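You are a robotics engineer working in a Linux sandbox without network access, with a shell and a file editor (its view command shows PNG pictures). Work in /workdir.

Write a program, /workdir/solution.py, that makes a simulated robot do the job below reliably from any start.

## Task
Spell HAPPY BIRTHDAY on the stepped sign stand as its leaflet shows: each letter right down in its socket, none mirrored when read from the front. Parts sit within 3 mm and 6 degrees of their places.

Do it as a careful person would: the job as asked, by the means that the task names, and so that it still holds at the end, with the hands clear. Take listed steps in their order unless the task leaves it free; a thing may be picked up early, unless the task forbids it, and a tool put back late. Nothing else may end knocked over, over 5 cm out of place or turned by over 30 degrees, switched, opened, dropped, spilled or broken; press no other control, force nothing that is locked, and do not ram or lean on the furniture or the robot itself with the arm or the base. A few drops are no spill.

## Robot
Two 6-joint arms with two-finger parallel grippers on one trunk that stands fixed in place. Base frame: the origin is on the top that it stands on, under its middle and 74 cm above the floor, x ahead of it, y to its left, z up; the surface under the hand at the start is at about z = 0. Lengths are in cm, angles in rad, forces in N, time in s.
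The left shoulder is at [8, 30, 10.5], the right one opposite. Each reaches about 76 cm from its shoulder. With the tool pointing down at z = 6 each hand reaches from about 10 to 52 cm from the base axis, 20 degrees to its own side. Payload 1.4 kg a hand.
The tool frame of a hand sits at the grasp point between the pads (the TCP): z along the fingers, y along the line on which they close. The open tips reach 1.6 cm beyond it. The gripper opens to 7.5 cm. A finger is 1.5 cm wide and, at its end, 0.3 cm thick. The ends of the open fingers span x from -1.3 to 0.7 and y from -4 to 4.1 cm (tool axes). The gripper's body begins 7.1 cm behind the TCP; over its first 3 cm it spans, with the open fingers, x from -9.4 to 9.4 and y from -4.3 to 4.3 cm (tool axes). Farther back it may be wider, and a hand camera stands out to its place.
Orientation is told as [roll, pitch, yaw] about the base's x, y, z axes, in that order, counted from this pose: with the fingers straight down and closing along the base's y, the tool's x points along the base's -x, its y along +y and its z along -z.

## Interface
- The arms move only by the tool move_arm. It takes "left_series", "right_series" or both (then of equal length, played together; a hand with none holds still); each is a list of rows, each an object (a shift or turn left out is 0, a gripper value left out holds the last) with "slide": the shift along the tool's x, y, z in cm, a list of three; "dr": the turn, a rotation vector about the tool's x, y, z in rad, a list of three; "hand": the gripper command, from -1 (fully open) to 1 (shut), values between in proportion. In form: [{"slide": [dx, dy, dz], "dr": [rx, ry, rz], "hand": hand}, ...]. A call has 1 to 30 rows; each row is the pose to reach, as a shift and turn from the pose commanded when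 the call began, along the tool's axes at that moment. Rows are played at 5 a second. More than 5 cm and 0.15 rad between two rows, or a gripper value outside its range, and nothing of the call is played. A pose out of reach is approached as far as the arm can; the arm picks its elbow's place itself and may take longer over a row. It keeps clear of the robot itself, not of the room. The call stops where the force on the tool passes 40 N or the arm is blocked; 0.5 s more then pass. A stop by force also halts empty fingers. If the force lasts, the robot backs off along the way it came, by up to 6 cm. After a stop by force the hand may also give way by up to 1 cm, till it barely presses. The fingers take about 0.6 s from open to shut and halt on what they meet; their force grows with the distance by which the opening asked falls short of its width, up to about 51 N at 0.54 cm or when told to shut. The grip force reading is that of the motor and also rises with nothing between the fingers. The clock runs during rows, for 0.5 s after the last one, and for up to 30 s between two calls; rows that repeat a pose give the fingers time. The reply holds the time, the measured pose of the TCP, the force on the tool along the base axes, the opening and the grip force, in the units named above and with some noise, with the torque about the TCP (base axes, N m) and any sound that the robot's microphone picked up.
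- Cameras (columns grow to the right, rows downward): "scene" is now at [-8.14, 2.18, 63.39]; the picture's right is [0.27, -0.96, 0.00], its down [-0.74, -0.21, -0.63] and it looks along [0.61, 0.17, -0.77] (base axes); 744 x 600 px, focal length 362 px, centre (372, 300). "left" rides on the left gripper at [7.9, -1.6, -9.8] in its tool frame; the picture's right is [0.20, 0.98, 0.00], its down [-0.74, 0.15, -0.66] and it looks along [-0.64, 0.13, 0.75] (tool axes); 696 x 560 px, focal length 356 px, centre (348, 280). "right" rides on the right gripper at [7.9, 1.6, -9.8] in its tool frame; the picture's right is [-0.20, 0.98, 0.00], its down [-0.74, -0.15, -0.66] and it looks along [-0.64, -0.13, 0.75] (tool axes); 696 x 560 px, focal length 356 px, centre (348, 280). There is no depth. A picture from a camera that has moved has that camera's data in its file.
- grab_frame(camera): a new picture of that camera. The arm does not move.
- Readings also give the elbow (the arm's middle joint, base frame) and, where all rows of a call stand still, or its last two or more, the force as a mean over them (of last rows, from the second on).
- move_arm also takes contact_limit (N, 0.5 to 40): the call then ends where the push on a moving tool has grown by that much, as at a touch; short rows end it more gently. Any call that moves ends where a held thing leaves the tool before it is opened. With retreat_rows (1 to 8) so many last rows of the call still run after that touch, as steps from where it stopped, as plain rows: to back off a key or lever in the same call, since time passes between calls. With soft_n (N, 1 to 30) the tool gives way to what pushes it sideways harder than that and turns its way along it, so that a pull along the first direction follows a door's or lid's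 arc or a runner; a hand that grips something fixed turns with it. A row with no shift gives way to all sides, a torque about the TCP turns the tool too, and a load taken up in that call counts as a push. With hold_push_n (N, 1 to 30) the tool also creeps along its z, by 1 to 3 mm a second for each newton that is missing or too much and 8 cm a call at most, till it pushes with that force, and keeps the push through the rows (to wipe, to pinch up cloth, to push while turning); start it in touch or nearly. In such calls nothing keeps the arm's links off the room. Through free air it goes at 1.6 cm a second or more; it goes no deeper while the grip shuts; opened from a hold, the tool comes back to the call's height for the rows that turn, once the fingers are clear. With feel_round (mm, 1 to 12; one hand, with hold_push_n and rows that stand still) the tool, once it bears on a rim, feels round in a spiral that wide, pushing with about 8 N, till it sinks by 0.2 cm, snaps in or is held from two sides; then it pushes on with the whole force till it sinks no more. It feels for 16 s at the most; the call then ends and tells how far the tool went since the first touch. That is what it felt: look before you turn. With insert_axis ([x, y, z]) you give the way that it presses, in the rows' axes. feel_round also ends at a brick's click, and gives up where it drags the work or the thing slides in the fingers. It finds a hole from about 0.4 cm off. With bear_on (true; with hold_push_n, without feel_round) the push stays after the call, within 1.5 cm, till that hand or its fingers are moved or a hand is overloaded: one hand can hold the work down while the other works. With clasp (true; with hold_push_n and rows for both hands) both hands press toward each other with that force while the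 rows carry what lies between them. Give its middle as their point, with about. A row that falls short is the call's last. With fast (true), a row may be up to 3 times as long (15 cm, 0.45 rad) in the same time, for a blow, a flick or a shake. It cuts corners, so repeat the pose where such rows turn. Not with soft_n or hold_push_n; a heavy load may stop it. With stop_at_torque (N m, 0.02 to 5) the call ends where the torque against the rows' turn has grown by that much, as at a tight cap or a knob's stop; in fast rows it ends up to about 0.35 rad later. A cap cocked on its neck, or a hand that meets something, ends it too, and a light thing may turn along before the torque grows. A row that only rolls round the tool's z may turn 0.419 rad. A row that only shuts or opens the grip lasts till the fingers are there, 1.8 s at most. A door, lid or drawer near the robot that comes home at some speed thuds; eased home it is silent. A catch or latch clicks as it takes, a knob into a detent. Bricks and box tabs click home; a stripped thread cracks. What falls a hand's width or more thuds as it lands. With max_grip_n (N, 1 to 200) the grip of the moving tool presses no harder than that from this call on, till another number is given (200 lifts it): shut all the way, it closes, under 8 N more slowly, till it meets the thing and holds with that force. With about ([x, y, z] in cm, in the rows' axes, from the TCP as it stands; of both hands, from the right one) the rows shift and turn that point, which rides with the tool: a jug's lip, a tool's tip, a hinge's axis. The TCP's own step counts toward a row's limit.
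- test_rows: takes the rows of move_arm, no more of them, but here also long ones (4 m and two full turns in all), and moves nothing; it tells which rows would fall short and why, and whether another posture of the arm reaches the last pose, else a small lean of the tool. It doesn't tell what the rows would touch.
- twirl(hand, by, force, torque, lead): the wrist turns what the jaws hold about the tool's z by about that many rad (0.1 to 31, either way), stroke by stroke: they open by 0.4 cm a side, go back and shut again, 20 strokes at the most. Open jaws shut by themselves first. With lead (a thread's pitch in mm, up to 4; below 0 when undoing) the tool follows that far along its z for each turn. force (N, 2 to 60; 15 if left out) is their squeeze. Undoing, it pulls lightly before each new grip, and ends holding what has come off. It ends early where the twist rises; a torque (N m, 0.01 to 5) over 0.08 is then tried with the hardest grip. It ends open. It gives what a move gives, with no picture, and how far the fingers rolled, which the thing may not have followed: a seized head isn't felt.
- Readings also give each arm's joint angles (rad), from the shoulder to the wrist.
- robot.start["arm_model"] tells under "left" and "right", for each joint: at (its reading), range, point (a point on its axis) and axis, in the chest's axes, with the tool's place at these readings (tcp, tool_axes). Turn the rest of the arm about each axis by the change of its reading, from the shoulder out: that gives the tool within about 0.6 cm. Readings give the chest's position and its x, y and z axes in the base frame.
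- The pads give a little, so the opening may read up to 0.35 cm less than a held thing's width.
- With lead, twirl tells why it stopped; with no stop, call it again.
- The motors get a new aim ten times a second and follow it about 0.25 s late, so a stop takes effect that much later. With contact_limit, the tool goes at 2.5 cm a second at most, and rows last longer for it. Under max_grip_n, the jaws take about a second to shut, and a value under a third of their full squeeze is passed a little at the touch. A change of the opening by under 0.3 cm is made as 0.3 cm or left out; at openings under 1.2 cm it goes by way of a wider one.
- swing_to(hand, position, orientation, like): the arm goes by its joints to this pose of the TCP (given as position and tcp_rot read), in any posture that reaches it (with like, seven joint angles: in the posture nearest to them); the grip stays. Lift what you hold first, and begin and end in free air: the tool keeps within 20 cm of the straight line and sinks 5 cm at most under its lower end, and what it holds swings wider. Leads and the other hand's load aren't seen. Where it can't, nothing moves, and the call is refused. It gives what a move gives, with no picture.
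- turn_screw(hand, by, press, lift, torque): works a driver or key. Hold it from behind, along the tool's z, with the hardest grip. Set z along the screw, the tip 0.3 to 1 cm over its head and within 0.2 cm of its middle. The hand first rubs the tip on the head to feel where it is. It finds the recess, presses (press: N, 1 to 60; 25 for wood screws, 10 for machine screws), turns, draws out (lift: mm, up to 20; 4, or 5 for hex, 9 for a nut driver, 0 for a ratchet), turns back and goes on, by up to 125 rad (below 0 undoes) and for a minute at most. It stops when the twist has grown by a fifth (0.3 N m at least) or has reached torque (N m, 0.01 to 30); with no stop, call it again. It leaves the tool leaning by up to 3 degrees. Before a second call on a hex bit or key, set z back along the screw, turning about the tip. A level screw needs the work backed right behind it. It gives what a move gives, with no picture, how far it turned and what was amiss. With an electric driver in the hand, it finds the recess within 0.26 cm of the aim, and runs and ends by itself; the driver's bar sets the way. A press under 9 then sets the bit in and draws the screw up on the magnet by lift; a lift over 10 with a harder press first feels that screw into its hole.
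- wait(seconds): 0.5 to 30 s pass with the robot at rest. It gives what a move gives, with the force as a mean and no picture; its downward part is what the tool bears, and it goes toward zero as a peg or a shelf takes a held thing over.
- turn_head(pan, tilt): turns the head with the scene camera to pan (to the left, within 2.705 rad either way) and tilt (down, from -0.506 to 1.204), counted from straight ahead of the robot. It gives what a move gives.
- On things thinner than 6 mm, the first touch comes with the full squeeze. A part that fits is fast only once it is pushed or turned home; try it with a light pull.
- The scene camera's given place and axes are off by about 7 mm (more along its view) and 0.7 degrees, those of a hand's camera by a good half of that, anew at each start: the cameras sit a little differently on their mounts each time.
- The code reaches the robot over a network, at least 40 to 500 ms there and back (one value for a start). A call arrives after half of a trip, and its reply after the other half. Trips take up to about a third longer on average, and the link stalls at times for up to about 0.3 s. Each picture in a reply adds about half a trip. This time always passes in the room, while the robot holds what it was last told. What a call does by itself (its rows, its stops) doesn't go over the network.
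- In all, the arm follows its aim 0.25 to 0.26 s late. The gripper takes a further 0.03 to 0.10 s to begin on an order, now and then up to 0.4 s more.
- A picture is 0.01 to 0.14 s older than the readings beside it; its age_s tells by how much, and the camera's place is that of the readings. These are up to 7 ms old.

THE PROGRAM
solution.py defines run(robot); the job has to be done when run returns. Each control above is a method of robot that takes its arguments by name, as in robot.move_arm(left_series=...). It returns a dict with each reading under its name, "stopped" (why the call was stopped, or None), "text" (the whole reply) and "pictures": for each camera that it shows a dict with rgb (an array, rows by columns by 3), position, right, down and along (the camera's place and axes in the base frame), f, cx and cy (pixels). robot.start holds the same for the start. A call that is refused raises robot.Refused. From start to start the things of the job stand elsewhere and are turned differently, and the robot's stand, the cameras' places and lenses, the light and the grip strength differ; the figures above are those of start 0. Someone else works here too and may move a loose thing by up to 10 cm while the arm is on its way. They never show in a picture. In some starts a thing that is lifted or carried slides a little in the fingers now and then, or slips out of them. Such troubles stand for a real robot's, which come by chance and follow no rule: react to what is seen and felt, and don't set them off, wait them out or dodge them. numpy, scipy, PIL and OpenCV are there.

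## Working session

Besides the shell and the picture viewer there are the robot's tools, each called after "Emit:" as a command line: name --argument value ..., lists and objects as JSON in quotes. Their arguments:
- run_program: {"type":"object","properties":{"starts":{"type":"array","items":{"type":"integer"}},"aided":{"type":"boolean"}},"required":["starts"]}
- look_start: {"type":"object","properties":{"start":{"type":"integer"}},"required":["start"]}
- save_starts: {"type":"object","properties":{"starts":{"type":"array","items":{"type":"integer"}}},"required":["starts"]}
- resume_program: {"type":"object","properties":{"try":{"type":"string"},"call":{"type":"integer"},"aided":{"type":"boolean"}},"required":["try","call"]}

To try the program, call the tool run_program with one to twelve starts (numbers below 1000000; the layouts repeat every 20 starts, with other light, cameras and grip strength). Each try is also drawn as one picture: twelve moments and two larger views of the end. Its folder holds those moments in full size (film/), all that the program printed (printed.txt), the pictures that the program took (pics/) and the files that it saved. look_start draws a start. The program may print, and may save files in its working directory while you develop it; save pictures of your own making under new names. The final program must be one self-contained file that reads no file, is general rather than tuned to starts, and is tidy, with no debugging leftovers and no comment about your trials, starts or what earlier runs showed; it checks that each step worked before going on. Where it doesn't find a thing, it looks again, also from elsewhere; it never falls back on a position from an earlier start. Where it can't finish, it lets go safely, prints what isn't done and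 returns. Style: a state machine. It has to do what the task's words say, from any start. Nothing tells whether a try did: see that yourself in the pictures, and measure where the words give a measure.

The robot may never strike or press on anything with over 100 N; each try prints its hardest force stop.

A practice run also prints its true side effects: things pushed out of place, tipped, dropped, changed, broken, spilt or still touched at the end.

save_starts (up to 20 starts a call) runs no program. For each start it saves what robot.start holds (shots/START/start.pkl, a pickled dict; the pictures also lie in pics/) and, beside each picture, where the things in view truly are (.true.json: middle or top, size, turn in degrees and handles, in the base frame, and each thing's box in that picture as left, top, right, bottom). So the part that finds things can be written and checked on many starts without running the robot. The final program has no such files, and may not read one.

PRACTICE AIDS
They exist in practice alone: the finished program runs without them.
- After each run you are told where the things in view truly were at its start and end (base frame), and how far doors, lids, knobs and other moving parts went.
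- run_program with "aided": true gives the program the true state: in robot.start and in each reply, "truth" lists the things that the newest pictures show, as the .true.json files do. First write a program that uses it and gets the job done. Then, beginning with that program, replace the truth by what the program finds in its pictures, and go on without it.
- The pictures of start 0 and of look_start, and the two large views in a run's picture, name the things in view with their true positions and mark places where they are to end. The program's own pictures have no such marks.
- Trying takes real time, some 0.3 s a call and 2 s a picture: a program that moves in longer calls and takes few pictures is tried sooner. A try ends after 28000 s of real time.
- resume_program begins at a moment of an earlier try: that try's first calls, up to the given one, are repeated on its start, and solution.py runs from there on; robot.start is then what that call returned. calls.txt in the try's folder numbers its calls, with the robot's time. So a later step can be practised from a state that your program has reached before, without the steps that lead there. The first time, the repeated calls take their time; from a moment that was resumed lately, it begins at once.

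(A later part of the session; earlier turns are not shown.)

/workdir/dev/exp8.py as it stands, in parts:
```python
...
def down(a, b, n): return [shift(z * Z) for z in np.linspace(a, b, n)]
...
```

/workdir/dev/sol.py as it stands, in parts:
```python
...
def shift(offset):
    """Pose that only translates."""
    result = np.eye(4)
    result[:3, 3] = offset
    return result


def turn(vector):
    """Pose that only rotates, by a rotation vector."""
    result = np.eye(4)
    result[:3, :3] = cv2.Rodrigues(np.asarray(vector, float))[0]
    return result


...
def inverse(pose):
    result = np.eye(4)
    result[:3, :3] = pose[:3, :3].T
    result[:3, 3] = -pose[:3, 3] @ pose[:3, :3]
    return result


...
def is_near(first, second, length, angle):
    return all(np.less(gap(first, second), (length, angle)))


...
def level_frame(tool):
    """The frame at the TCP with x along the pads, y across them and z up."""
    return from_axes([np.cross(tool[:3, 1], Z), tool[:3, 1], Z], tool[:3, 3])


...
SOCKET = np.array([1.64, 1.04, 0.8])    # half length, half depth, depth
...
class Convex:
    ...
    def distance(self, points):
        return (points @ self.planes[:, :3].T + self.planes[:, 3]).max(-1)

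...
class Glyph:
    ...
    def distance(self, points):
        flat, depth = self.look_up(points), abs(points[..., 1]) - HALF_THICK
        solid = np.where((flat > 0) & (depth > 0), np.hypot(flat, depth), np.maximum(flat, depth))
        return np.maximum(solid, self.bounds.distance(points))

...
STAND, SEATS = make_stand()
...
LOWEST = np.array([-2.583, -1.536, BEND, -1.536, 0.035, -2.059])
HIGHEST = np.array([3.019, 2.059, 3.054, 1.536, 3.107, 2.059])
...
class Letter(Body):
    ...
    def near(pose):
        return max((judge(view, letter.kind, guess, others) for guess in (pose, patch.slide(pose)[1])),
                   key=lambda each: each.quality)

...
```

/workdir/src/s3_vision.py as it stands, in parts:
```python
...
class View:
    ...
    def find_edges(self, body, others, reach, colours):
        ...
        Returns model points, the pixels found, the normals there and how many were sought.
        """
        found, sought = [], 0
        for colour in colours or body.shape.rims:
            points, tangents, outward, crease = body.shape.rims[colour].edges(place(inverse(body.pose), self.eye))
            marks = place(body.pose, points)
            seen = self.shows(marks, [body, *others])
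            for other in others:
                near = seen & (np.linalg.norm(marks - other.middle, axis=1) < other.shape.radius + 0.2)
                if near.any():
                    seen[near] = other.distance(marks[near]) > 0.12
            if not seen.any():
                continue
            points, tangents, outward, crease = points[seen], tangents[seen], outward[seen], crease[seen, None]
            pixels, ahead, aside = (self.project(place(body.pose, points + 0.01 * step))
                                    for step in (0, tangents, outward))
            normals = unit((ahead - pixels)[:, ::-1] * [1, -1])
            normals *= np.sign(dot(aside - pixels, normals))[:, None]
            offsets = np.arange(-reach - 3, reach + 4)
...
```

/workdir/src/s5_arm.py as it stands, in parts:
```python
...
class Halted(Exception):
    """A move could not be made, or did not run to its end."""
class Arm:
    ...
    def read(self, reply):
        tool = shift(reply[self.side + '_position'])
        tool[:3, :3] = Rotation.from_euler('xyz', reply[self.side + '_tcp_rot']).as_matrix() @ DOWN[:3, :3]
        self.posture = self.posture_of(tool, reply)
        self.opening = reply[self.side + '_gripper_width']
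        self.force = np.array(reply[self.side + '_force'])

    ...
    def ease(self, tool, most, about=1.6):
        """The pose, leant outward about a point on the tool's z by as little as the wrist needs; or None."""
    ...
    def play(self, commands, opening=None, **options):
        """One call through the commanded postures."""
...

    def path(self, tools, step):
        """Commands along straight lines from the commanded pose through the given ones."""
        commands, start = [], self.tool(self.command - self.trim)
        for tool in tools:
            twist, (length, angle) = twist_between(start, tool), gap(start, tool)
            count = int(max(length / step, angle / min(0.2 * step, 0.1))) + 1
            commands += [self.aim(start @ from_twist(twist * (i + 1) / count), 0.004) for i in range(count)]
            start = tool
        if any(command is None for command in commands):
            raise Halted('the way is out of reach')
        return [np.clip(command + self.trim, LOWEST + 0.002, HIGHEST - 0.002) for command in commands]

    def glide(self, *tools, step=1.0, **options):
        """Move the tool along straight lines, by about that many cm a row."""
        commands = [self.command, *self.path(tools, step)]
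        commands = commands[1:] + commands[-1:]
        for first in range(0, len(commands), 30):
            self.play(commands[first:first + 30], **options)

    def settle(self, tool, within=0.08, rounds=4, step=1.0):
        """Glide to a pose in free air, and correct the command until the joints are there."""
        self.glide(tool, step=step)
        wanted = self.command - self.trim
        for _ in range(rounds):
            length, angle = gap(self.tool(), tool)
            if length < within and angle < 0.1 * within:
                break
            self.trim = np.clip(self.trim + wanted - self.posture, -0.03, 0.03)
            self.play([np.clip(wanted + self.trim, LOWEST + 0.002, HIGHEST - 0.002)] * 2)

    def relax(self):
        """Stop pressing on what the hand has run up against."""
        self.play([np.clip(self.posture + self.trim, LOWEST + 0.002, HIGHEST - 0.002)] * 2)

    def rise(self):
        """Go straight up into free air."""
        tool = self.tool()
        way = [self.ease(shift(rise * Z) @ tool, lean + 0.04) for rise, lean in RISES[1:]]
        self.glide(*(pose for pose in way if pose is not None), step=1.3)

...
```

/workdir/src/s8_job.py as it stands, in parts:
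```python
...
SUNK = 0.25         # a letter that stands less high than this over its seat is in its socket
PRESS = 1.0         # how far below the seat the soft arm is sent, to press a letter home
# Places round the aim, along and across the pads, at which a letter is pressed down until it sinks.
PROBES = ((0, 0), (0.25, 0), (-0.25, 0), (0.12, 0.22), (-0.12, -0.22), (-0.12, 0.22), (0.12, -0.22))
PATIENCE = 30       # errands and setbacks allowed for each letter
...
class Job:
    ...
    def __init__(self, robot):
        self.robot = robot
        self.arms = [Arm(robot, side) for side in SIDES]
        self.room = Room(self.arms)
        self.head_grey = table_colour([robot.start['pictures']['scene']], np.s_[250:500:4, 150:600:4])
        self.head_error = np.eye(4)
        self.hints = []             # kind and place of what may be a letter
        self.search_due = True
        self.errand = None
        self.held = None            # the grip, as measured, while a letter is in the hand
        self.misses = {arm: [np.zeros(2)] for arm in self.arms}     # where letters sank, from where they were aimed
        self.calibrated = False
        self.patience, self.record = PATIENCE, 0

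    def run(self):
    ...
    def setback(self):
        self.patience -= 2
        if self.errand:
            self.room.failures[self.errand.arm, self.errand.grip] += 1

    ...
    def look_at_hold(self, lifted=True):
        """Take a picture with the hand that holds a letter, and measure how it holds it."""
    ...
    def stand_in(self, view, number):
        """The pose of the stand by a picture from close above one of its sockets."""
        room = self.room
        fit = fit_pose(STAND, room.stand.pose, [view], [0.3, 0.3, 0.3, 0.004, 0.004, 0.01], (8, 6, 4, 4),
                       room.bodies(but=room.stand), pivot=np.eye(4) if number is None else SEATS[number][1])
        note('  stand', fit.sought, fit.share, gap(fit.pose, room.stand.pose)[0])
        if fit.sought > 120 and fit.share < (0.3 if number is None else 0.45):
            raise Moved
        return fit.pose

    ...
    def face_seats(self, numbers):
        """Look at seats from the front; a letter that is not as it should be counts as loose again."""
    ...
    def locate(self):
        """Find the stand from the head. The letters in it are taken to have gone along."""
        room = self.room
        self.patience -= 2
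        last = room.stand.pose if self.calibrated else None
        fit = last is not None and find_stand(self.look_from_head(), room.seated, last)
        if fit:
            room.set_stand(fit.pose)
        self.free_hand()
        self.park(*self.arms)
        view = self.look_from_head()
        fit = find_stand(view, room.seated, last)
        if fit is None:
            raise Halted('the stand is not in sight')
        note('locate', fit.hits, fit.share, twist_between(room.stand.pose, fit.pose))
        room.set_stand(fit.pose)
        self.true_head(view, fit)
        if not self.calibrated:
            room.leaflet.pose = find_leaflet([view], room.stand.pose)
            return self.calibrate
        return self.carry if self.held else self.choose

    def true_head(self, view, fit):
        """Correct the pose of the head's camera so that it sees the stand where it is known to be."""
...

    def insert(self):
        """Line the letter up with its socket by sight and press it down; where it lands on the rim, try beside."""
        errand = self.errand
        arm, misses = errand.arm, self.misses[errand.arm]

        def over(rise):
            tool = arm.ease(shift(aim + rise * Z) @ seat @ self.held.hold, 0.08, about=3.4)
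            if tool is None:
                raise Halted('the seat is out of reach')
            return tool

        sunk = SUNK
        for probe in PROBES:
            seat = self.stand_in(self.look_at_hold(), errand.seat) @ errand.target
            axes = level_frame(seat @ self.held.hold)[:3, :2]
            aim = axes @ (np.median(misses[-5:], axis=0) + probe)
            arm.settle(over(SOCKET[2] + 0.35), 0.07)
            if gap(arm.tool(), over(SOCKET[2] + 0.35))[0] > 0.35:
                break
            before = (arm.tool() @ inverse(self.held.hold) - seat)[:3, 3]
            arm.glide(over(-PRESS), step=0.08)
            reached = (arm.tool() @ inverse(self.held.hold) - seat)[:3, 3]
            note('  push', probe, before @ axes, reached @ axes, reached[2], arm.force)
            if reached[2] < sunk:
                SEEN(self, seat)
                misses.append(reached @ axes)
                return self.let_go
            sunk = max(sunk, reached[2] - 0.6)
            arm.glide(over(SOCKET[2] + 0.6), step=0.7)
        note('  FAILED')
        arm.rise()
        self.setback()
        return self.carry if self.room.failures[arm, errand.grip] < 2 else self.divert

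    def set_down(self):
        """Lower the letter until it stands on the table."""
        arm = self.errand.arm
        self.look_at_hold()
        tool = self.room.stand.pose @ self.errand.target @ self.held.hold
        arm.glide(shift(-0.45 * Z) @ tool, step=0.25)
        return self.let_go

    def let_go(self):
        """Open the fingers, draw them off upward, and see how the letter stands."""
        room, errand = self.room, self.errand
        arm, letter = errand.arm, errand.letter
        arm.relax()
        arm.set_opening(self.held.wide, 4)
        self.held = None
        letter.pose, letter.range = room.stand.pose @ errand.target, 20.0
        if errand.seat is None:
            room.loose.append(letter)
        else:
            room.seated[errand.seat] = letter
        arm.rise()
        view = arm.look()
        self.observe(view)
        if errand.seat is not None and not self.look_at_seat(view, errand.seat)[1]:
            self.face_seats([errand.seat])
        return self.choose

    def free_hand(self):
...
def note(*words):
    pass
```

View /workdir/view/a.jpg

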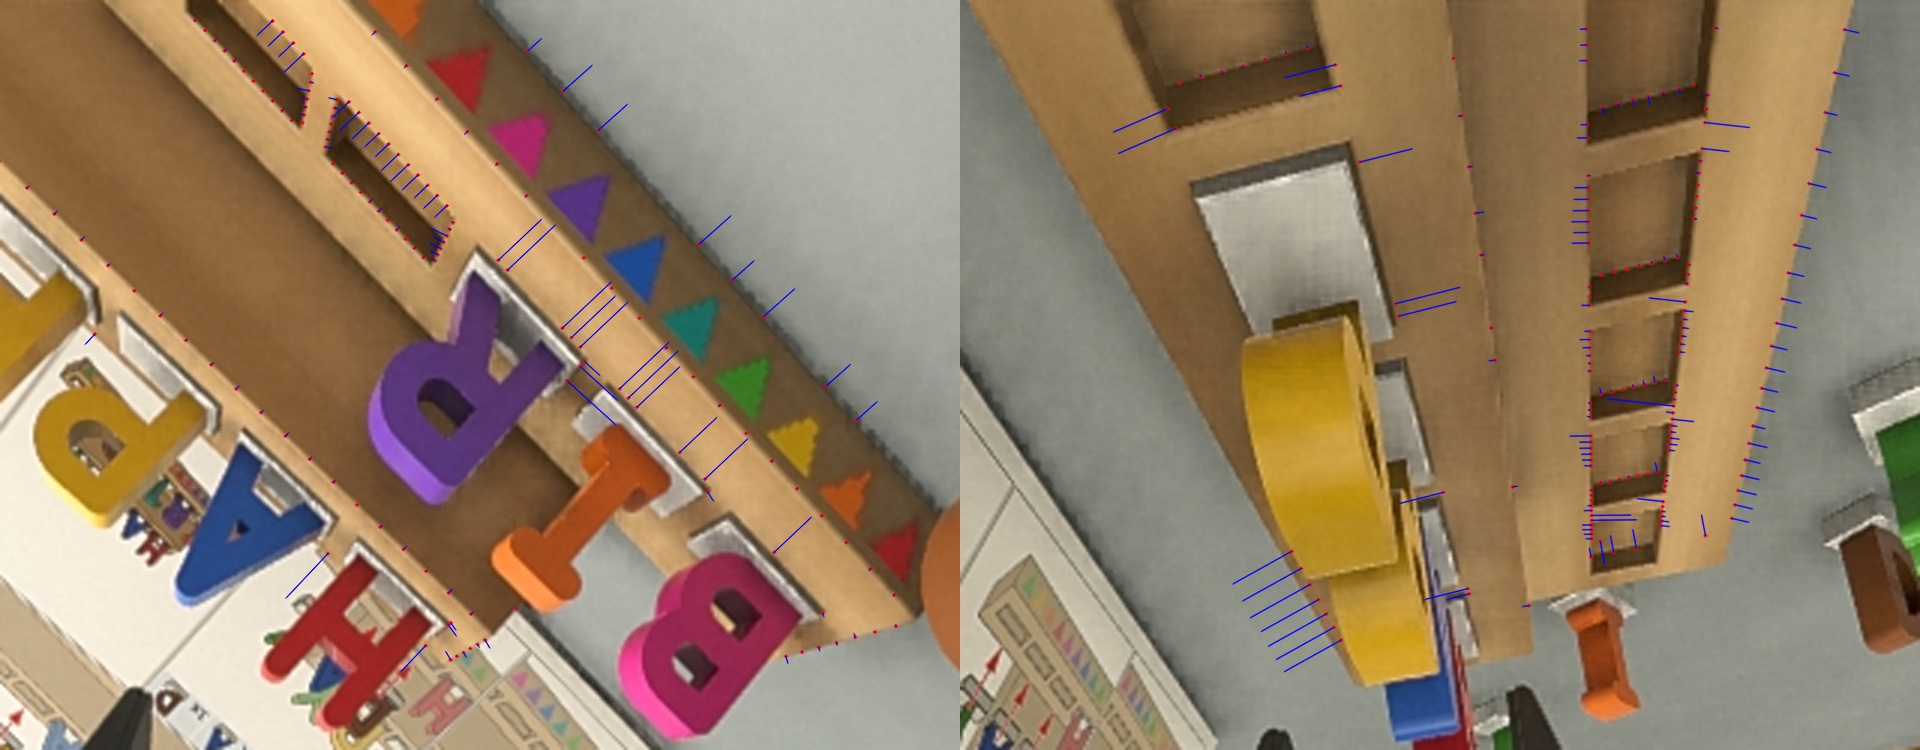

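```bash
cd /workdir; python - <<'EOF'
import re
def sub(f,a,b,n=1):
    s=open(f).read(); assert s.count(a)>=1,(f,a); open(f,'w').write(s.replace(a,b) if n==0 else s.replace(a,b,n))
sub('src/s3_vision.py',"other.shape.radius + 0.2)\n                if near.any():\n                    seen[near] = other.distance(marks[near]) > 0.12","other.shape.radius + 0.3)\n                if near.any():\n                    seen[near] = other.distance(marks[near]) > (0.3 if body.shape is STAND else 0.12)")
sub('src/s5_arm.py','''    def relax(self):''','''    def come_down(self, high, low, within=0.06, rounds=4):
        """Reach the lower pose slowly from the higher one, so that friction acts as it will further down."""
        for count in range(rounds):
            if count:
                self.trim = np.clip(self.command - self.posture, -0.03, 0.03)
            self.glide(high, step=0.7)
            self.glide(low, step=0.15)
            if is_near(self.tool(), low, within, 0.2 * within):
                break

    def rock(self, tool, about):
        """Keep the command at a pose while it wobbles round a point on the tool's z."""
        commands = []
        for row in range(26):
            angle, size = row * math.pi / 3, np.clip(min(row + 1, 23 - row) / 4, 0, 1)
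            sway = size * np.array([math.cos(angle), math.sin(angle), 0])
            wobble = shift(0.3 * sway + about * Z) @ turn(0.05 * (np.cross(sway, Z) + size * math.sin(1.5 * angle) * Z))
            posture = self.aim(tool @ wobble @ shift(-about * Z), 0.004)
            commands.append(self.command if posture is None else self.trimmed(posture))
        self.play(commands)

    def relax(self):''')
sub('src/s5_arm.py',"return [np.clip(command + self.trim, LOWEST + 0.002, HIGHEST - 0.002) for command in commands]","return [self.trimmed(command) for command in commands]")
sub('src/s5_arm.py',"self.play([np.clip(wanted + self.trim, LOWEST + 0.002, HIGHEST - 0.002)] * 2)","self.play([self.trimmed(wanted)] * 2)")
sub('src/s5_arm.py',"self.play([np.clip(self.posture + self.trim, LOWEST + 0.002, HIGHEST - 0.002)] * 2)","self.play([self.trimmed(self.posture)] * 2)")
sub('src/s5_arm.py','''    def path(self, tools, step):''','''    def trimmed(self, posture):
        return np.clip(posture + self.trim, LOWEST + 0.002, HIGHEST - 0.002)

    def path(self, tools, step):''')
s=open('src/s8_job.py').read()
a=s.index('    def insert(self):'); b=s.index('    def set_down(self):')
s=s[:a]+'''    def insert(self):
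        """Line the letter up with its socket by sight and press it home; where it lands on the rim, try beside."""
        errand = self.errand
        arm, misses = errand.arm, self.misses[errand.arm]

        def over(rise):
            tool = arm.ease(shift(aim + rise * Z) @ seat @ self.held.hold, max(0.08, 0.06 * rise), about=GRIP_HEIGHT)
            if tool is None:
                raise Halted('the seat is out of reach')
            return tool

        def reached():
            return (arm.tool() @ inverse(self.held.hold) - seat)[:3, 3]

        sunk = SUNK
        for probe in PROBES:
            seat = self.stand_in(self.look_at_hold(), errand.seat) @ errand.target
            axes = level_frame(seat @ self.held.hold)[:3, :2]
            aim = axes @ (np.median(misses[-5:], axis=0) + probe)
            arm.come_down(over(SOCKET[2] + 1.1), over(SOCKET[2] + 0.3))
            before = reached()
            arm.glide(over(-PRESS), step=0.08)
            first = reached()
            if 0.1 < reached()[2] < SOCKET[2]:
                arm.rock(over(-1.5 * PRESS), GRIP_HEIGHT)
            note('  push', probe, aim @ axes, before @ axes, before[2], first @ axes, first[2], reached() @ axes, reached()[2], arm.force)
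            if reached()[2] < sunk:
                misses.append(reached() @ axes)
                return self.let_go
            sunk = max(sunk, reached()[2] - 0.6)
            arm.glide(over(SOCKET[2] + 0.6), step=0.7)
        note('  FAILED')
        arm.rise()
        self.setback()
        return self.carry if self.room.failures[arm, errand.grip] < 2 else self.divert

'''+s[b:]
s=s.replace("PROBES = ((0, 0), (0.25, 0), (-0.25, 0), (0.12, 0.22), (-0.12, -0.22), (-0.12, 0.22), (0.12, -0.22))","PROBES = ((0, 0), (-0.2, 0), (0.2, 0), (0, 0.2), (0, -0.2), (-0.3, 0.2), (0.3, -0.2), (-0.3, -0.2), (0.3, 0.2))\nGRIP_HEIGHT = 3.4   # of the TCP over the sole of a letter that is held by its faces")
s=s.replace("if fit.sought > 120 and fit.share < (0.3 if number is None else 0.45):","if fit.sought > 120 and fit.share < (0.3 if number is None else 0.45) and not self.stand_is_sure:")
s=s.replace("        self.calibrated = False\n","        self.calibrated = False\n        self.stand_is_sure = False  # the head has seen it in the open since the last letter was let go\n")
s=s.replace("        return self.carry if self.held else self.choose\n\n    def true_head","        self.stand_is_sure = True\n        return self.carry if self.held else self.choose\n\n    def true_head")
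s=s.replace("""            self.face_seats([errand.seat])
        return self.choose""","""            self.face_seats([errand.seat])
        self.stand_is_sure = False
        return self.choose""")
open('src/s8_job.py','w').write(s)
EOF
cd dev; python build.py dbg.py main.py; python -c "import sol"
```

```text
(no output)
```

Emit:
run_program --starts '[200,201,202,203,204,205,206,207,208,209,210,212]'

```text
start 200: the program ran to its end; ended at 978 s after 517 calls; force stops 0; side effects: none; picture: runs/019_start200/film.png
truly, at the start (base frame, cm): birthday sign stand middle [36.2, 15.6, 3.4], turned -86.0 degrees; capital h sign letter middle [25.8, 3.9, 2.5], turned -49.0 degrees; capital p sign letter middle [43.0, -8.8, 2.5], turned -146.0 degrees; capital p sign letter middle [41.5, 43.3, 2.5], turned -62.0 degrees; capital y sign letter middle [24.9, 13.1, 2.5], turned 49.0 degrees; capital b sign letter middle [21.2, -3.9, 2.5], turned -109.0 degrees; capital i sign letter middle [37.1, 37.5, 2.5], turned 133.0 degrees; capital r sign letter middle [20.3, 19.8, 2.5], turned -48.0 degrees; capital t sign letter middle [19.2, 10.5, 2.5], turned -107.0 degrees; capital h sign letter middle [33.7, -7.6, 2.5], turned -57.0 degrees; capital d sign letter middle [24.6, 30.0, 2.5], turned -78.0 degrees; capital a sign letter middle [25.1, -13.0, 2.5], turned -163.0 degrees; capital y sign letter middle [32.2, 45.2, 2.5], turned -52.0 degrees; screen panel middle [42.0, -27.0, 2.0], turned -90.0 degrees; eraser bar middle [33.0, -27.0, 2.8], turned 0.0 degrees; parts rest middle [35.0, -27.0, 1.0], turned -90.0 degrees
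truly, at the end (base frame, cm): birthday sign stand middle [36.2, 15.6, 3.4], turned -86.0 degrees; capital h sign letter middle [38.9, 23.8, 8.5], turned -85.0 degrees; capital a sign letter middle [39.2, 19.8, 8.5], turned -85.0 degrees; capital p sign letter middle [39.8, 11.8, 8.5], turned -86.0 degrees; capital p sign letter middle [39.5, 15.8, 8.5], turned -85.0 degrees; capital y sign letter middle [34.8, 1.4, 3.9], turned 95.0 degrees; capital b sign letter middle [32.6, 29.3, 3.9], turned -85.0 degrees; capital i sign letter middle [33.0, 25.3, 3.9], turned -85.0 degrees; capital r sign letter middle [33.2, 21.4, 3.9], turned -86.0 degrees; capital t sign letter middle [33.6, 17.3, 3.9], turned -86.0 degrees; capital h sign letter middle [33.9, 13.4, 3.9], turned -85.0 degrees; capital d sign letter middle [34.2, 9.4, 3.9], turned -86.0 degrees; capital a sign letter middle [34.5, 5.4, 3.9], turned -86.0 degrees; capital y sign letter middle [40.1, 7.8, 8.5], turned 94.0 degrees
HAPPY BIRTHDAY stands on the sign.
calls 517 pictures 87 cpu 64

start 201: the program ran to its end; ended at 739 s after 402 calls; force stops 0; side effects: none; picture: runs/019_start201/film.png
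truly, at the start (base frame, cm): birthday sign stand middle [39.1, 15.8, 3.4], turned -92.0 degrees; capital h sign letter middle [13.4, 12.4, 2.5], turned -125.0 degrees; capital p sign letter middle [39.2, -5.2, 2.5], turned -147.0 degrees; capital p sign letter middle [45.6, 40.2, 2.5], turned -63.0 degrees; capital y sign letter middle [21.9, 19.8, 2.5], turned -129.0 degrees; capital b sign letter middle [31.4, -5.9, 2.5], turned -100.0 degrees; capital i sign letter middle [34.7, 38.1, 2.5], turned 118.0 degrees; capital r sign letter middle [27.7, 17.9, 2.5], turned -91.0 degrees; capital t sign letter middle [19.1, 12.2, 2.5], turned -150.0 degrees; capital h sign letter middle [35.3, -17.1, 2.5], turned -83.0 degrees; capital d sign letter middle [14.8, 27.1, 2.5], turned 77.0 degrees; capital a sign letter middle [27.1, -13.9, 2.5], turned 134.0 degrees; capital y sign letter middle [46.5, 47.1, 2.5], turned 31.0 degrees; screen panel middle [42.0, -27.0, 2.0], turned -90.0 degrees; eraser bar middle [33.0, -27.0, 2.8], turned 0.0 degrees; parts rest middle [35.0, -27.0, 1.0], turned -90.0 degrees
truly, at the end (base frame, cm): birthday sign stand middle [39.1, 15.8, 3.4], turned -92.0 degrees; capital h sign letter middle [42.6, 23.7, 8.5], turned -92.0 degrees; capital a sign letter middle [42.5, 19.8, 8.5], turned -92.0 degrees; capital p sign letter middle [42.2, 11.7, 8.5], turned -92.0 degrees; capital p sign letter middle [42.4, 15.7, 8.5], turned -92.0 degrees; capital y sign letter middle [42.1, 7.7, 8.5], turned 88.0 degrees; capital b sign letter middle [37.1, 29.9, 3.9], turned -92.0 degrees; capital i sign letter middle [37.0, 25.9, 3.9], turned 88.0 degrees; capital r sign letter middle [36.8, 22.0, 3.9], turned -92.0 degrees; capital t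 sign letter middle [36.7, 17.9, 3.9], turned 88.0 degrees; capital h sign letter middle [36.5, 13.9, 3.9], turned -92.0 degrees; capital d sign letter middle [14.8, 27.1, 2.5], turned 77.0 degrees; capital a sign letter middle [27.1, -13.9, 2.5], turned 134.0 degrees; capital y sign letter middle [46.5, 47.1, 2.5], turned 31.0 degrees; birthday sign leaflet middle [58.0, 11.7, 13.3], turned -86.0 degrees; screen panel middle [42.0, -27.0, 2.0], turned -90.0 degrees
not done
calls 402 pictures 68 cpu 69

start 202: the program ran to its end; ended at 939 s after 540 calls; force stops 0; side effects: none; picture: runs/019_start202/film.png
truly, at the start (base frame, cm): birthday sign stand middle [42.7, 17.5, 3.4], turned -98.0 degrees; capital h sign letter middle [28.8, -4.8, 2.5], turned -80.0 degrees; capital a sign letter middle [20.1, 41.2, 2.5], turned 63.0 degrees; capital p sign letter middle [46.3, -5.4, 2.5], turned -170.0 degrees; capital p sign letter middle [47.1, 39.1, 2.5], turned -142.0 degrees; capital y sign letter middle [26.0, 19.2, 2.5], turned 32.0 degrees; capital b sign letter middle [38.8, -3.9, 2.5], turned -85.0 degrees; capital i sign letter middle [29.4, 29.2, 2.5], turned 139.0 degrees; capital r sign letter middle [29.7, 14.5, 2.5], turned -7.0 degrees; capital t sign letter middle [29.3, 3.9, 2.5], turned -102.0 degrees; capital h sign letter middle [52.6, -16.5, 2.5], turned -63.0 degrees; capital d sign letter middle [39.6, 44.1, 2.5], turned 79.0 degrees; capital a sign letter middle [39.9, -10.0, 2.5], turned 143.0 degrees; capital y sign letter middle [38.8, 50.3, 2.5], turned 30.0 degrees; eraser bar middle [38.0, -27.0, 2.8], turned 0.0 degrees; parts rest middle [40.0, -27.0, 1.0], turned -90.0 degrees
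truly, at the end (base frame, cm): birthday sign stand middle [42.7, 17.5, 3.4], turned -98.0 degrees; capital h sign letter middle [47.1, 25.0, 8.5], turned 82.0 degrees; capital a sign letter middle [46.6, 21.0, 8.5], turned -98.0 degrees; capital p sign letter middle [45.4, 13.1, 8.5], turned -98.0 degrees; capital p sign letter middle [46.0, 17.0, 8.5], turned -98.0 degrees; capital y sign letter middle [38.3, 4.0, 3.9], turned -98.0 degrees; capital b sign letter middle [42.2, 31.7, 3.9], turned -98.0 degrees; capital i sign letter middle [41.7, 27.7, 3.9], turned -98.0 degrees; capital r sign letter middle [41.1, 23.8, 3.9], turned -99.0 degrees; capital t sign letter middle [40.6, 19.8, 3.9], turned 81.0 degrees; capital h sign letter middle [40.0, 15.8, 3.9], turned 82.0 degrees; capital d sign letter middle [39.4, 11.9, 3.9], turned -98.0 degrees; capital a sign letter middle [38.8, 8.0, 3.9], turned -98.0 degrees; capital y sign letter middle [44.9, 9.1, 8.5], turned -98.0 degrees
HAPPY BIRTHDAY stands on the sign.
calls 540 pictures 92 cpu 63

start 203: the program ran to its end; ended at 905 s after 536 calls; force stops 0; side effects: none; picture: runs/019_start203/film.png
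truly, at the start (base frame, cm): birthday sign stand middle [38.9, 6.9, 3.4], turned -87.0 degrees; capital h sign letter middle [21.4, -14.6, 2.5], turned -94.0 degrees; capital a sign letter middle [17.1, 22.4, 2.5], turned 81.0 degrees; capital p sign letter middle [37.3, -20.6, 2.5], turned 174.0 degrees; capital p sign letter middle [41.8, 29.1, 2.5], turned -50.0 degrees; capital y sign letter middle [25.8, 20.0, 2.5], turned -14.0 degrees; capital b sign letter middle [36.8, -15.3, 2.5], turned -94.0 degrees; capital i sign letter middle [35.2, 30.8, 2.5], turned -179.0 degrees; capital r sign letter middle [27.0, 11.2, 2.5], turned -45.0 degrees; capital t sign letter middle [26.1, -1.8, 2.5], turned -149.0 degrees; capital h sign letter middle [43.9, -24.4, 2.5], turned -45.0 degrees; capital d sign letter middle [19.5, 15.7, 2.5], turned 129.0 degrees; capital a sign letter middle [31.3, -16.9, 2.5], turned -81.0 degrees; capital y sign letter middle [35.1, 39.1, 2.5], turned 89.0 degrees; screen panel middle [42.0, -37.0, 2.0], turned -90.0 degrees; eraser bar middle [33.0, -37.0, 2.8], turned 0.0 degrees
truly, at the end (base frame, cm): birthday sign stand middle [38.9, 6.9, 3.4], turned -87.0 degrees; capital h sign letter middle [41.8, 15.1, 8.5], turned -87.0 degrees; capital a sign letter middle [42.0, 11.1, 8.5], turned 93.0 degrees; capital p sign letter middle [42.3, 3.1, 8.5], turned -88.0 degrees; capital p sign letter middle [42.2, 7.0, 8.5], turned -87.0 degrees; capital y sign letter middle [42.5, -0.9, 8.5], turned -88.0 degrees; capital b sign letter middle [35.8, 20.8, 3.9], turned -87.0 degrees; capital i sign letter middle [36.0, 16.8, 3.9], turned 93.0 degrees; capital r sign letter middle [36.2, 12.8, 3.9], turned -87.0 degrees; capital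 t sign letter middle [36.3, 8.8, 3.9], turned 93.0 degrees; capital h sign letter middle [36.5, 4.8, 3.9], turned 92.0 degrees; capital d sign letter middle [36.7, 0.8, 3.9], turned -87.0 degrees; capital a sign letter middle [36.8, -3.2, 3.9], turned -88.0 degrees; capital y sign letter middle [37.0, -7.2, 3.9], turned -87.0 degrees
HAPPY BIRTHDAY stands on the sign.
calls 536 pictures 91 cpu 60

start 204: the program ran to its end; ended at 879 s after 511 calls; force stops 0; side effects: none; picture: runs/019_start204/film.png
truly, at the start (base frame, cm): birthday sign stand middle [35.7, 12.4, 3.4], turned -86.0 degrees; capital h sign letter middle [14.3, -0.2, 2.5], turned -85.0 degrees; capital a sign letter middle [17.0, 33.1, 2.5], turned 101.0 degrees; capital p sign letter middle [40.4, -7.9, 2.5], turned 171.0 degrees; capital p sign letter middle [44.0, 37.3, 2.5], turned -79.0 degrees; capital y sign letter middle [12.8, 11.2, 2.5], turned 47.0 degrees; capital b sign letter middle [32.9, -12.9, 2.5], turned -116.0 degrees; capital i sign letter middle [29.2, 32.7, 2.5], turned 109.0 degrees; capital r sign letter middle [25.5, 21.6, 2.5], turned -4.0 degrees; capital t sign letter middle [24.8, 2.5, 2.5], turned -137.0 degrees; capital h sign letter middle [18.7, -7.3, 2.5], turned -45.0 degrees; capital d sign letter middle [16.4, 23.8, 2.5], turned 78.0 degrees; capital a sign letter middle [11.6, -13.6, 2.5], turned -158.0 degrees; capital y sign letter middle [33.0, 41.1, 2.5], turned -79.0 degrees; screen panel middle [37.0, -32.0, 2.0], turned -90.0 degrees; parts rest middle [30.0, -32.0, 1.0], turned -90.0 degrees
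truly, at the end (base frame, cm): birthday sign stand middle [35.7, 12.4, 3.4], turned -86.0 degrees; capital h sign letter middle [33.3, 10.3, 3.9], turned 94.0 degrees; capital p sign letter middle [39.2, 8.6, 8.5], turned -86.0 degrees; capital p sign letter middle [38.9, 12.6, 8.5], turned -86.0 degrees; capital y sign letter middle [12.8, 11.2, 2.5], turned 47.0 degrees; capital b sign letter middle [32.3, 26.3, 3.9], turned -86.0 degrees; capital i sign letter middle [32.6, 22.2, 3.9], turned 94.0 degrees; capital r sign letter middle [32.8, 18.3, 3.9], turned -86.0 degrees; capital t sign letter middle [33.1, 14.3, 3.9], turned 94.0 degrees; capital h sign letter middle [38.5, 20.6, 8.5], turned 94.0 degrees; capital d sign letter middle [33.5, 6.3, 3.9], turned -86.0 degrees; capital a sign letter middle [38.7, 16.6, 8.5], turned -86.0 degrees; capital y sign letter middle [39.4, 4.6, 8.5], turned 94.0 degrees; birthday sign leaflet middle [53.9, 9.8, 13.3], turned -90.0 degrees; screen panel middle [37.0, -32.0, 2.0], turned -90.0 degrees; parts rest middle [30.0, -32.0, 1.0], turned -90.0 degrees
not done
calls 511 pictures 92 cpu 69

start 205: the program ran to its end; ended at 1069 s after 547 calls; force stops 0; side effects: none; picture: runs/019_start205/film.png
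truly, at the start (base frame, cm): birthday sign stand middle [35.3, 16.1, 3.4], turned -88.0 degrees; capital h sign letter middle [25.1, 6.5, 2.5], turned -81.0 degrees; capital p sign letter middle [42.9, -4.2, 2.5], turned -152.0 degrees; capital p sign letter middle [43.5, 37.3, 2.5], turned -69.0 degrees; capital y sign letter middle [24.3, 28.4, 2.5], turned 116.0 degrees; capital b sign letter middle [36.0, -4.0, 2.5], turned -4.0 degrees; capital i sign letter middle [32.9, 36.5, 2.5], turned 121.0 degrees; capital r sign letter middle [23.9, 16.9, 2.5], turned -48.0 degrees; capital t sign letter middle [19.3, 8.0, 2.5], turned -95.0 degrees; capital h sign letter middle [23.0, -2.8, 2.5], turned 179.0 degrees; capital d sign letter middle [23.1, 35.2, 2.5], turned 134.0 degrees; capital a sign letter middle [24.2, -11.5, 2.5], turned 145.0 degrees; capital y sign letter middle [36.6, 47.3, 2.5], turned -48.0 degrees; screen panel middle [42.0, -27.0, 2.0], turned -90.0 degrees; eraser bar middle [33.0, -27.0, 2.8], turned 0.0 degrees; parts rest middle [35.0, -27.0, 1.0], turned -90.0 degrees
truly, at the end (base frame, cm): birthday sign stand middle [35.3, 16.1, 3.4], turned -88.0 degrees; capital h sign letter middle [38.3, 24.3, 8.5], turned -88.0 degrees; capital a sign letter middle [33.2, 6.1, 3.9], turned -88.0 degrees; capital p sign letter middle [38.8, 12.3, 8.5], turned -88.0 degrees; capital p sign letter middle [38.6, 16.2, 8.5], turned -88.0 degrees; capital y sign letter middle [38.9, 8.2, 8.5], turned 92.0 degrees; capital b sign letter middle [32.3, 30.0, 3.9], turned -88.0 degrees; capital i sign letter middle [32.5, 26.0, 3.9], turned 92.0 degrees; capital r sign letter middle [32.6, 22.1, 3.9], turned -88.0 degrees; capital t sign letter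 middle [32.7, 18.1, 3.9], turned -88.0 degrees; capital h sign letter middle [32.9, 14.1, 3.9], turned 92.0 degrees; capital d sign letter middle [33.0, 10.1, 3.9], turned -88.0 degrees; capital a sign letter middle [38.5, 20.3, 8.5], turned 92.0 degrees; capital y sign letter middle [33.3, 2.1, 3.9], turned 93.0 degrees; drawing board case middle [30.7, -49.0, 1.0], turned -90.0 degrees
HAPPY BIRTHDAY stands on the sign.
calls 547 pictures 93 cpu 62

start 206: the program ran to its end; ended at 1155 s after 567 calls; force stops 0; side effects: none; picture: runs/019_start206/film.png
truly, at the start (base frame, cm): birthday sign stand middle [45.3, 10.4, 3.4], turned -86.0 degrees; capital h sign letter middle [24.5, 2.1, 2.5], turned -112.0 degrees; capital a sign letter middle [31.5, 43.1, 2.5], turned 5.0 degrees; capital p sign letter middle [35.0, -3.0, 2.5], turned -3.0 degrees; capital p sign letter middle [43.6, 36.3, 2.5], turned -38.0 degrees; capital y sign letter middle [34.3, 25.8, 2.5], turned -17.0 degrees; capital b sign letter middle [38.8, -10.3, 2.5], turned -142.0 degrees; capital i sign letter middle [39.0, 33.5, 2.5], turned 98.0 degrees; capital r sign letter middle [33.4, 4.2, 2.5], turned -45.0 degrees; capital t sign letter middle [22.7, 12.1, 2.5], turned -91.0 degrees; capital h sign letter middle [53.0, -20.6, 2.5], turned -111.0 degrees; capital d sign letter middle [26.4, 30.6, 2.5], turned 50.0 degrees; capital a sign letter middle [41.6, -18.6, 2.5], turned -136.0 degrees; capital y sign letter middle [37.4, 41.4, 2.5], turned -61.0 degrees; eraser bar middle [38.0, -32.0, 2.8], turned 0.0 degrees; parts rest middle [40.0, -32.0, 1.0], turned -90.0 degrees
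truly, at the end (base frame, cm): birthday sign stand middle [45.3, 10.4, 3.4], turned -86.0 degrees; capital h sign letter middle [48.0, 18.6, 8.5], turned -87.0 degrees; capital a sign letter middle [48.3, 14.6, 8.5], turned -86.0 degrees; capital p sign letter middle [48.8, 6.6, 8.5], turned -86.0 degrees; capital p sign letter middle [48.6, 10.6, 8.5], turned -86.0 degrees; capital y sign letter middle [49.1, 2.6, 8.5], turned -86.0 degrees; capital b sign letter middle [41.9, 24.2, 3.9], turned -86.0 degrees; capital i sign letter middle [42.1, 20.2, 3.9], turned -86.0 degrees; capital r sign letter middle [42.4, 16.3, 3.9], turned -86.0 degrees; capital t sign letter middle [42.6, 12.2, 3.9], turned -86.0 degrees; capital h sign letter middle [42.9, 8.3, 3.9], turned -87.0 degrees; capital d sign letter middle [43.1, 4.2, 3.9], turned -86.0 degrees; capital a sign letter middle [43.4, 0.3, 3.9], turned -87.0 degrees; capital y sign letter middle [43.7, -3.7, 3.9], turned -86.0 degrees
HAPPY BIRTHDAY stands on the sign.
calls 567 pictures 93 cpu 61

start 207: the program ran to its end; ended at 1070 s after 562 calls; force stops 0; side effects: none; picture: runs/019_start207/film.png
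truly, at the start (base frame, cm): birthday sign stand middle [44.2, 15.1, 3.4], turned -89.0 degrees; capital h sign letter middle [23.5, 2.4, 2.5], turned -107.0 degrees; capital a sign letter middle [21.6, 40.9, 2.5], turned 87.0 degrees; capital p sign letter middle [51.4, -5.8, 2.5], turned -124.0 degrees; capital p sign letter middle [46.8, 38.2, 2.5], turned -70.0 degrees; capital y sign letter middle [22.8, 17.1, 2.5], turned 11.0 degrees; capital b sign letter middle [39.1, -6.6, 2.5], turned -105.0 degrees; capital i sign letter middle [35.6, 36.4, 2.5], turned 90.0 degrees; capital r sign letter middle [34.5, 17.7, 2.5], turned 125.0 degrees; capital t sign letter middle [23.2, 12.2, 2.5], turned -135.0 degrees; capital h sign letter middle [34.3, -1.3, 2.5], turned -113.0 degrees; capital d sign letter middle [40.0, 44.0, 2.5], turned 19.0 degrees; capital a sign letter middle [41.5, -17.4, 2.5], turned 179.0 degrees; capital y sign letter middle [51.5, 51.3, 2.5], turned 64.0 degrees; eraser bar middle [38.0, -27.0, 2.8], turned 0.0 degrees; parts rest middle [40.0, -27.0, 1.0], turned -90.0 degrees
truly, at the end (base frame, cm): birthday sign stand middle [44.2, 15.1, 3.4], turned -89.0 degrees; capital h sign letter middle [41.8, 13.0, 3.9], turned -89.0 degrees; capital a sign letter middle [47.4, 19.2, 8.5], turned -89.0 degrees; capital p sign letter middle [47.6, 11.2, 8.5], turned -89.0 degrees; capital p sign letter middle [47.5, 15.2, 8.5], turned -88.0 degrees; capital y sign letter middle [47.7, 7.2, 8.5], turned -89.0 degrees; capital b sign letter middle [41.4, 29.1, 3.9], turned -89.0 degrees; capital i sign letter middle [41.5, 25.0, 3.9], turned 91.0 degrees; capital r sign letter middle [41.6, 21.0, 3.9], turned -89.0 degrees; capital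 t sign letter middle [41.7, 17.0, 3.9], turned 91.0 degrees; capital h sign letter middle [47.3, 23.2, 8.5], turned -89.0 degrees; capital d sign letter middle [41.9, 9.1, 3.9], turned -89.0 degrees; capital a sign letter middle [41.9, 5.1, 3.9], turned -88.0 degrees; capital y sign letter middle [42.0, 1.0, 3.9], turned -88.0 degrees
HAPPY BIRTHDAY stands on the sign.
calls 562 pictures 93 cpu 63

start 208: the program ran to its end; ended at 838 s after 502 calls; force stops 0; side effects: none; picture: runs/019_start208/film.png
truly, at the start (base frame, cm): birthday sign stand middle [43.3, 20.3, 3.4], turned -95.0 degrees; capital h sign letter middle [33.1, 4.6, 2.5], turned -68.0 degrees; capital p sign letter middle [46.9, -5.1, 2.5], turned 12.0 degrees; capital p sign letter middle [49.7, 44.8, 2.5], turned -29.0 degrees; capital y sign letter middle [32.6, 29.2, 2.5], turned -25.0 degrees; capital b sign letter middle [41.0, -2.4, 2.5], turned -129.0 degrees; capital i sign letter middle [39.4, 40.5, 2.5], turned 95.0 degrees; capital r sign letter middle [28.2, 23.3, 2.5], turned 138.0 degrees; capital t sign letter middle [30.2, 13.9, 2.5], turned -130.0 degrees; capital h sign letter middle [37.4, -10.6, 2.5], turned -111.0 degrees; capital d sign letter middle [29.1, 35.9, 2.5], turned 79.0 degrees; capital a sign letter middle [24.5, -5.9, 2.5], turned -172.0 degrees; capital y sign letter middle [42.0, 52.2, 2.5], turned -29.0 degrees; eraser bar middle [38.0, -22.0, 2.8], turned 0.0 degrees; parts rest middle [40.0, -22.0, 1.0], turned -90.0 degrees; screen panel middle [47.0, -22.0, 2.0], turned -90.0 degrees
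truly, at the end (base frame, cm): birthday sign stand middle [43.3, 20.3, 3.4], turned -95.0 degrees; capital h sign letter middle [47.2, 28.0, 8.5], turned 85.0 degrees; capital a sign letter middle [46.9, 24.0, 8.5], turned -94.0 degrees; capital p sign letter middle [46.3, 16.0, 8.5], turned -95.0 degrees; capital p sign letter middle [46.6, 20.0, 8.5], turned -95.0 degrees; capital y sign letter middle [45.9, 12.1, 8.5], turned -94.0 degrees; capital b sign letter middle [41.9, 34.5, 3.9], turned -95.0 degrees; capital i sign letter middle [41.6, 30.5, 3.9], turned 85.0 degrees; capital r sign letter middle [41.3, 26.5, 3.9], turned -95.0 degrees; capital t sign letter middle [41.0, 22.5, 3.9], turned -95.0 degrees; capital h sign letter middle [40.6, 18.5, 3.9], turned -95.0 degrees; capital d sign letter middle [40.3, 14.5, 3.9], turned -95.0 degrees; capital a sign letter middle [40.0, 10.5, 3.9], turned -95.0 degrees; capital y sign letter middle [39.7, 6.5, 3.9], turned -95.0 degrees
HAPPY BIRTHDAY stands on the sign.
calls 502 pictures 89 cpu 63

start 209: the program ran to its end; ended at 1121 s after 609 calls; force stops 0; side effects: none; picture: runs/019_start209/film.png
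truly, at the start (base frame, cm): birthday sign stand middle [43.0, 24.0, 3.4], turned -96.0 degrees; capital h sign letter middle [27.4, 8.4, 2.5], turned -68.0 degrees; capital a sign letter middle [23.2, 36.5, 2.5], turned 90.0 degrees; capital p sign letter middle [49.3, -3.4, 2.5], turned -147.0 degrees; capital p sign letter middle [48.4, 46.2, 2.5], turned -71.0 degrees; capital y sign letter middle [25.5, 29.5, 2.5], turned 6.0 degrees; capital b sign letter middle [41.2, 0.8, 2.5], turned -128.0 degrees; capital i sign letter middle [38.3, 46.7, 2.5], turned 127.0 degrees; capital r sign letter middle [32.2, 24.9, 2.5], turned 57.0 degrees; capital t sign letter middle [29.3, 18.2, 2.5], turned -150.0 degrees; capital h sign letter middle [44.1, -8.0, 2.5], turned -64.0 degrees; capital d sign letter middle [30.6, 31.3, 2.5], turned 70.0 degrees; capital a sign letter middle [33.4, -5.7, 2.5], turned 166.0 degrees; capital y sign letter middle [51.2, 51.4, 2.5], turned -37.0 degrees; eraser bar middle [38.0, -22.0, 2.8], turned 0.0 degrees; parts rest middle [40.0, -22.0, 1.0], turned -90.0 degrees
truly, at the end (base frame, cm): birthday sign stand middle [43.0, 24.0, 3.4], turned -96.0 degrees; capital h sign letter middle [47.0, 31.7, 8.5], turned 84.0 degrees; capital a sign letter middle [46.6, 27.6, 8.5], turned -95.0 degrees; capital p sign letter middle [45.9, 19.7, 8.5], turned -95.0 degrees; capital p sign letter middle [46.3, 23.6, 8.5], turned -96.0 degrees; capital y sign letter middle [39.1, 10.3, 3.9], turned -96.0 degrees; capital b sign letter middle [41.8, 38.1, 3.9], turned -96.0 degrees; capital i sign letter middle [41.5, 34.2, 3.9], turned -95.0 degrees; capital r sign letter middle [41.1, 30.2, 3.9], turned -96.0 degrees; capital t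 sign letter middle [40.7, 26.2, 3.9], turned -96.0 degrees; capital h sign letter middle [40.3, 22.3, 3.9], turned 84.0 degrees; capital d sign letter middle [39.9, 18.3, 3.9], turned -95.0 degrees; capital a sign letter middle [39.6, 14.3, 3.9], turned -96.0 degrees; capital y sign letter middle [45.5, 15.7, 8.5], turned -96.0 degrees
HAPPY BIRTHDAY stands on the sign.
calls 609 pictures 96 cpu 65

start 210: the program ran to its end; ended at 938 s after 483 calls; force stops 0; side effects: none; picture: runs/019_start210/film.png
truly, at the start (base frame, cm): birthday sign stand middle [38.1, 9.1, 3.4], turned -86.0 degrees; capital h sign letter middle [20.5, -2.3, 2.5], turned -113.0 degrees; capital a sign letter middle [25.6, 39.1, 2.5], turned 116.0 degrees; capital p sign letter middle [45.3, -14.2, 2.5], turned -144.0 degrees; capital p sign letter middle [37.8, 31.2, 2.5], turned -41.0 degrees; capital y sign letter middle [17.5, 4.0, 2.5], turned 2.0 degrees; capital b sign letter middle [21.6, -8.4, 2.5], turned -76.0 degrees; capital i sign letter middle [28.8, 31.3, 2.5], turned -54.0 degrees; capital r sign letter middle [26.7, 5.7, 2.5], turned -13.0 degrees; capital t sign letter middle [21.1, 9.0, 2.5], turned -161.0 degrees; capital h sign letter middle [35.0, -21.8, 2.5], turned 24.0 degrees; capital d sign letter middle [28.5, 19.3, 2.5], turned 89.0 degrees; capital a sign letter middle [28.5, -21.9, 2.5], turned 151.0 degrees; capital y sign letter middle [39.7, 38.8, 2.5], turned -100.0 degrees; screen panel middle [42.0, -37.0, 2.0], turned -90.0 degrees; eraser bar middle [33.0, -37.0, 2.8], turned 0.0 degrees
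truly, at the end (base frame, cm): birthday sign stand middle [38.1, 9.1, 3.4], turned -86.0 degrees; capital h sign letter middle [40.9, 17.3, 8.5], turned -86.0 degrees; capital a sign letter middle [41.2, 13.3, 8.5], turned -86.0 degrees; capital p sign letter middle [41.7, 5.3, 8.5], turned -86.0 degrees; capital p sign letter middle [41.4, 9.3, 8.5], turned -86.0 degrees; capital y sign letter middle [36.6, -5.0, 3.9], turned -87.0 degrees; capital b sign letter middle [34.7, 22.9, 3.9], turned -86.0 degrees; capital i sign letter middle [35.0, 19.0, 3.9], turned -86.0 degrees; capital r sign letter middle [35.2, 14.9, 3.9], turned -86.0 degrees; capital t sign letter middle [35.5, 11.0, 3.9], turned 94.0 degrees; capital h sign letter middle [35.8, 7.0, 3.9], turned 94.0 degrees; capital d sign letter middle [36.0, 2.9, 3.9], turned -86.0 degrees; capital a sign letter middle [36.3, -1.0, 3.9], turned -86.0 degrees; capital y sign letter middle [41.9, 1.3, 8.5], turned 94.0 degrees; drawing stylus middle [25.9, -37.0, 2.1], turned -90.0 degrees
HAPPY BIRTHDAY stands on the sign.
calls 483 pictures 86 cpu 60

start 212: the program ran to its end; ended at 990 s after 568 calls; force stops 0; side effects: none; picture: runs/019_start212/film.png
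truly, at the start (base frame, cm): birthday sign stand middle [42.6, 21.7, 3.4], turned -95.0 degrees; capital h sign letter middle [28.5, 9.0, 2.5], turned -93.0 degrees; capital a sign letter middle [25.5, 39.1, 2.5], turned -110.0 degrees; capital p sign letter middle [46.8, 0.1, 2.5], turned -160.0 degrees; capital p sign letter middle [40.8, 48.8, 2.5], turned -27.0 degrees; capital y sign letter middle [27.8, 29.8, 2.5], turned -7.0 degrees; capital b sign letter middle [36.5, 0.2, 2.5], turned -107.0 degrees; capital i sign letter middle [32.3, 47.2, 2.5], turned 115.0 degrees; capital r sign letter middle [26.8, 25.3, 2.5], turned -9.0 degrees; capital t sign letter middle [25.7, 14.7, 2.5], turned -129.0 degrees; capital h sign letter middle [53.4, -6.9, 2.5], turned -81.0 degrees; capital d sign letter middle [38.6, 43.4, 2.5], turned 58.0 degrees; capital a sign letter middle [41.7, -5.0, 2.5], turned 166.0 degrees; capital y sign letter middle [52.7, 51.8, 2.5], turned -39.0 degrees; eraser bar middle [38.0, -22.0, 2.8], turned 0.0 degrees; parts rest middle [40.0, -22.0, 1.0], turned -90.0 degrees
truly, at the end (base frame, cm): birthday sign stand middle [42.7, 21.7, 3.4], turned -95.0 degrees; capital h sign letter middle [46.6, 29.4, 8.5], turned 85.0 degrees; capital a sign letter middle [46.3, 25.4, 8.5], turned 85.0 degrees; capital p sign letter middle [45.6, 17.5, 8.5], turned -95.0 degrees; capital p sign letter middle [45.9, 21.4, 8.5], turned -94.0 degrees; capital y sign letter middle [45.3, 13.4, 8.5], turned -95.0 degrees; capital b sign letter middle [41.4, 35.9, 3.9], turned -95.0 degrees; capital i sign letter middle [41.0, 31.9, 3.9], turned 85.0 degrees; capital r sign letter middle [40.7, 27.9, 3.9], turned -95.0 degrees; capital t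 sign letter middle [40.3, 23.9, 3.9], turned -95.0 degrees; capital h sign letter middle [40.0, 19.9, 3.9], turned 86.0 degrees; capital d sign letter middle [39.7, 15.9, 3.9], turned -95.0 degrees; capital a sign letter middle [39.3, 12.0, 3.9], turned -96.0 degrees; capital y sign letter middle [39.0, 8.0, 3.9], turned -95.0 degrees
HAPPY BIRTHDAY stands on the sign.
calls 568 pictures 97 cpu 66
```

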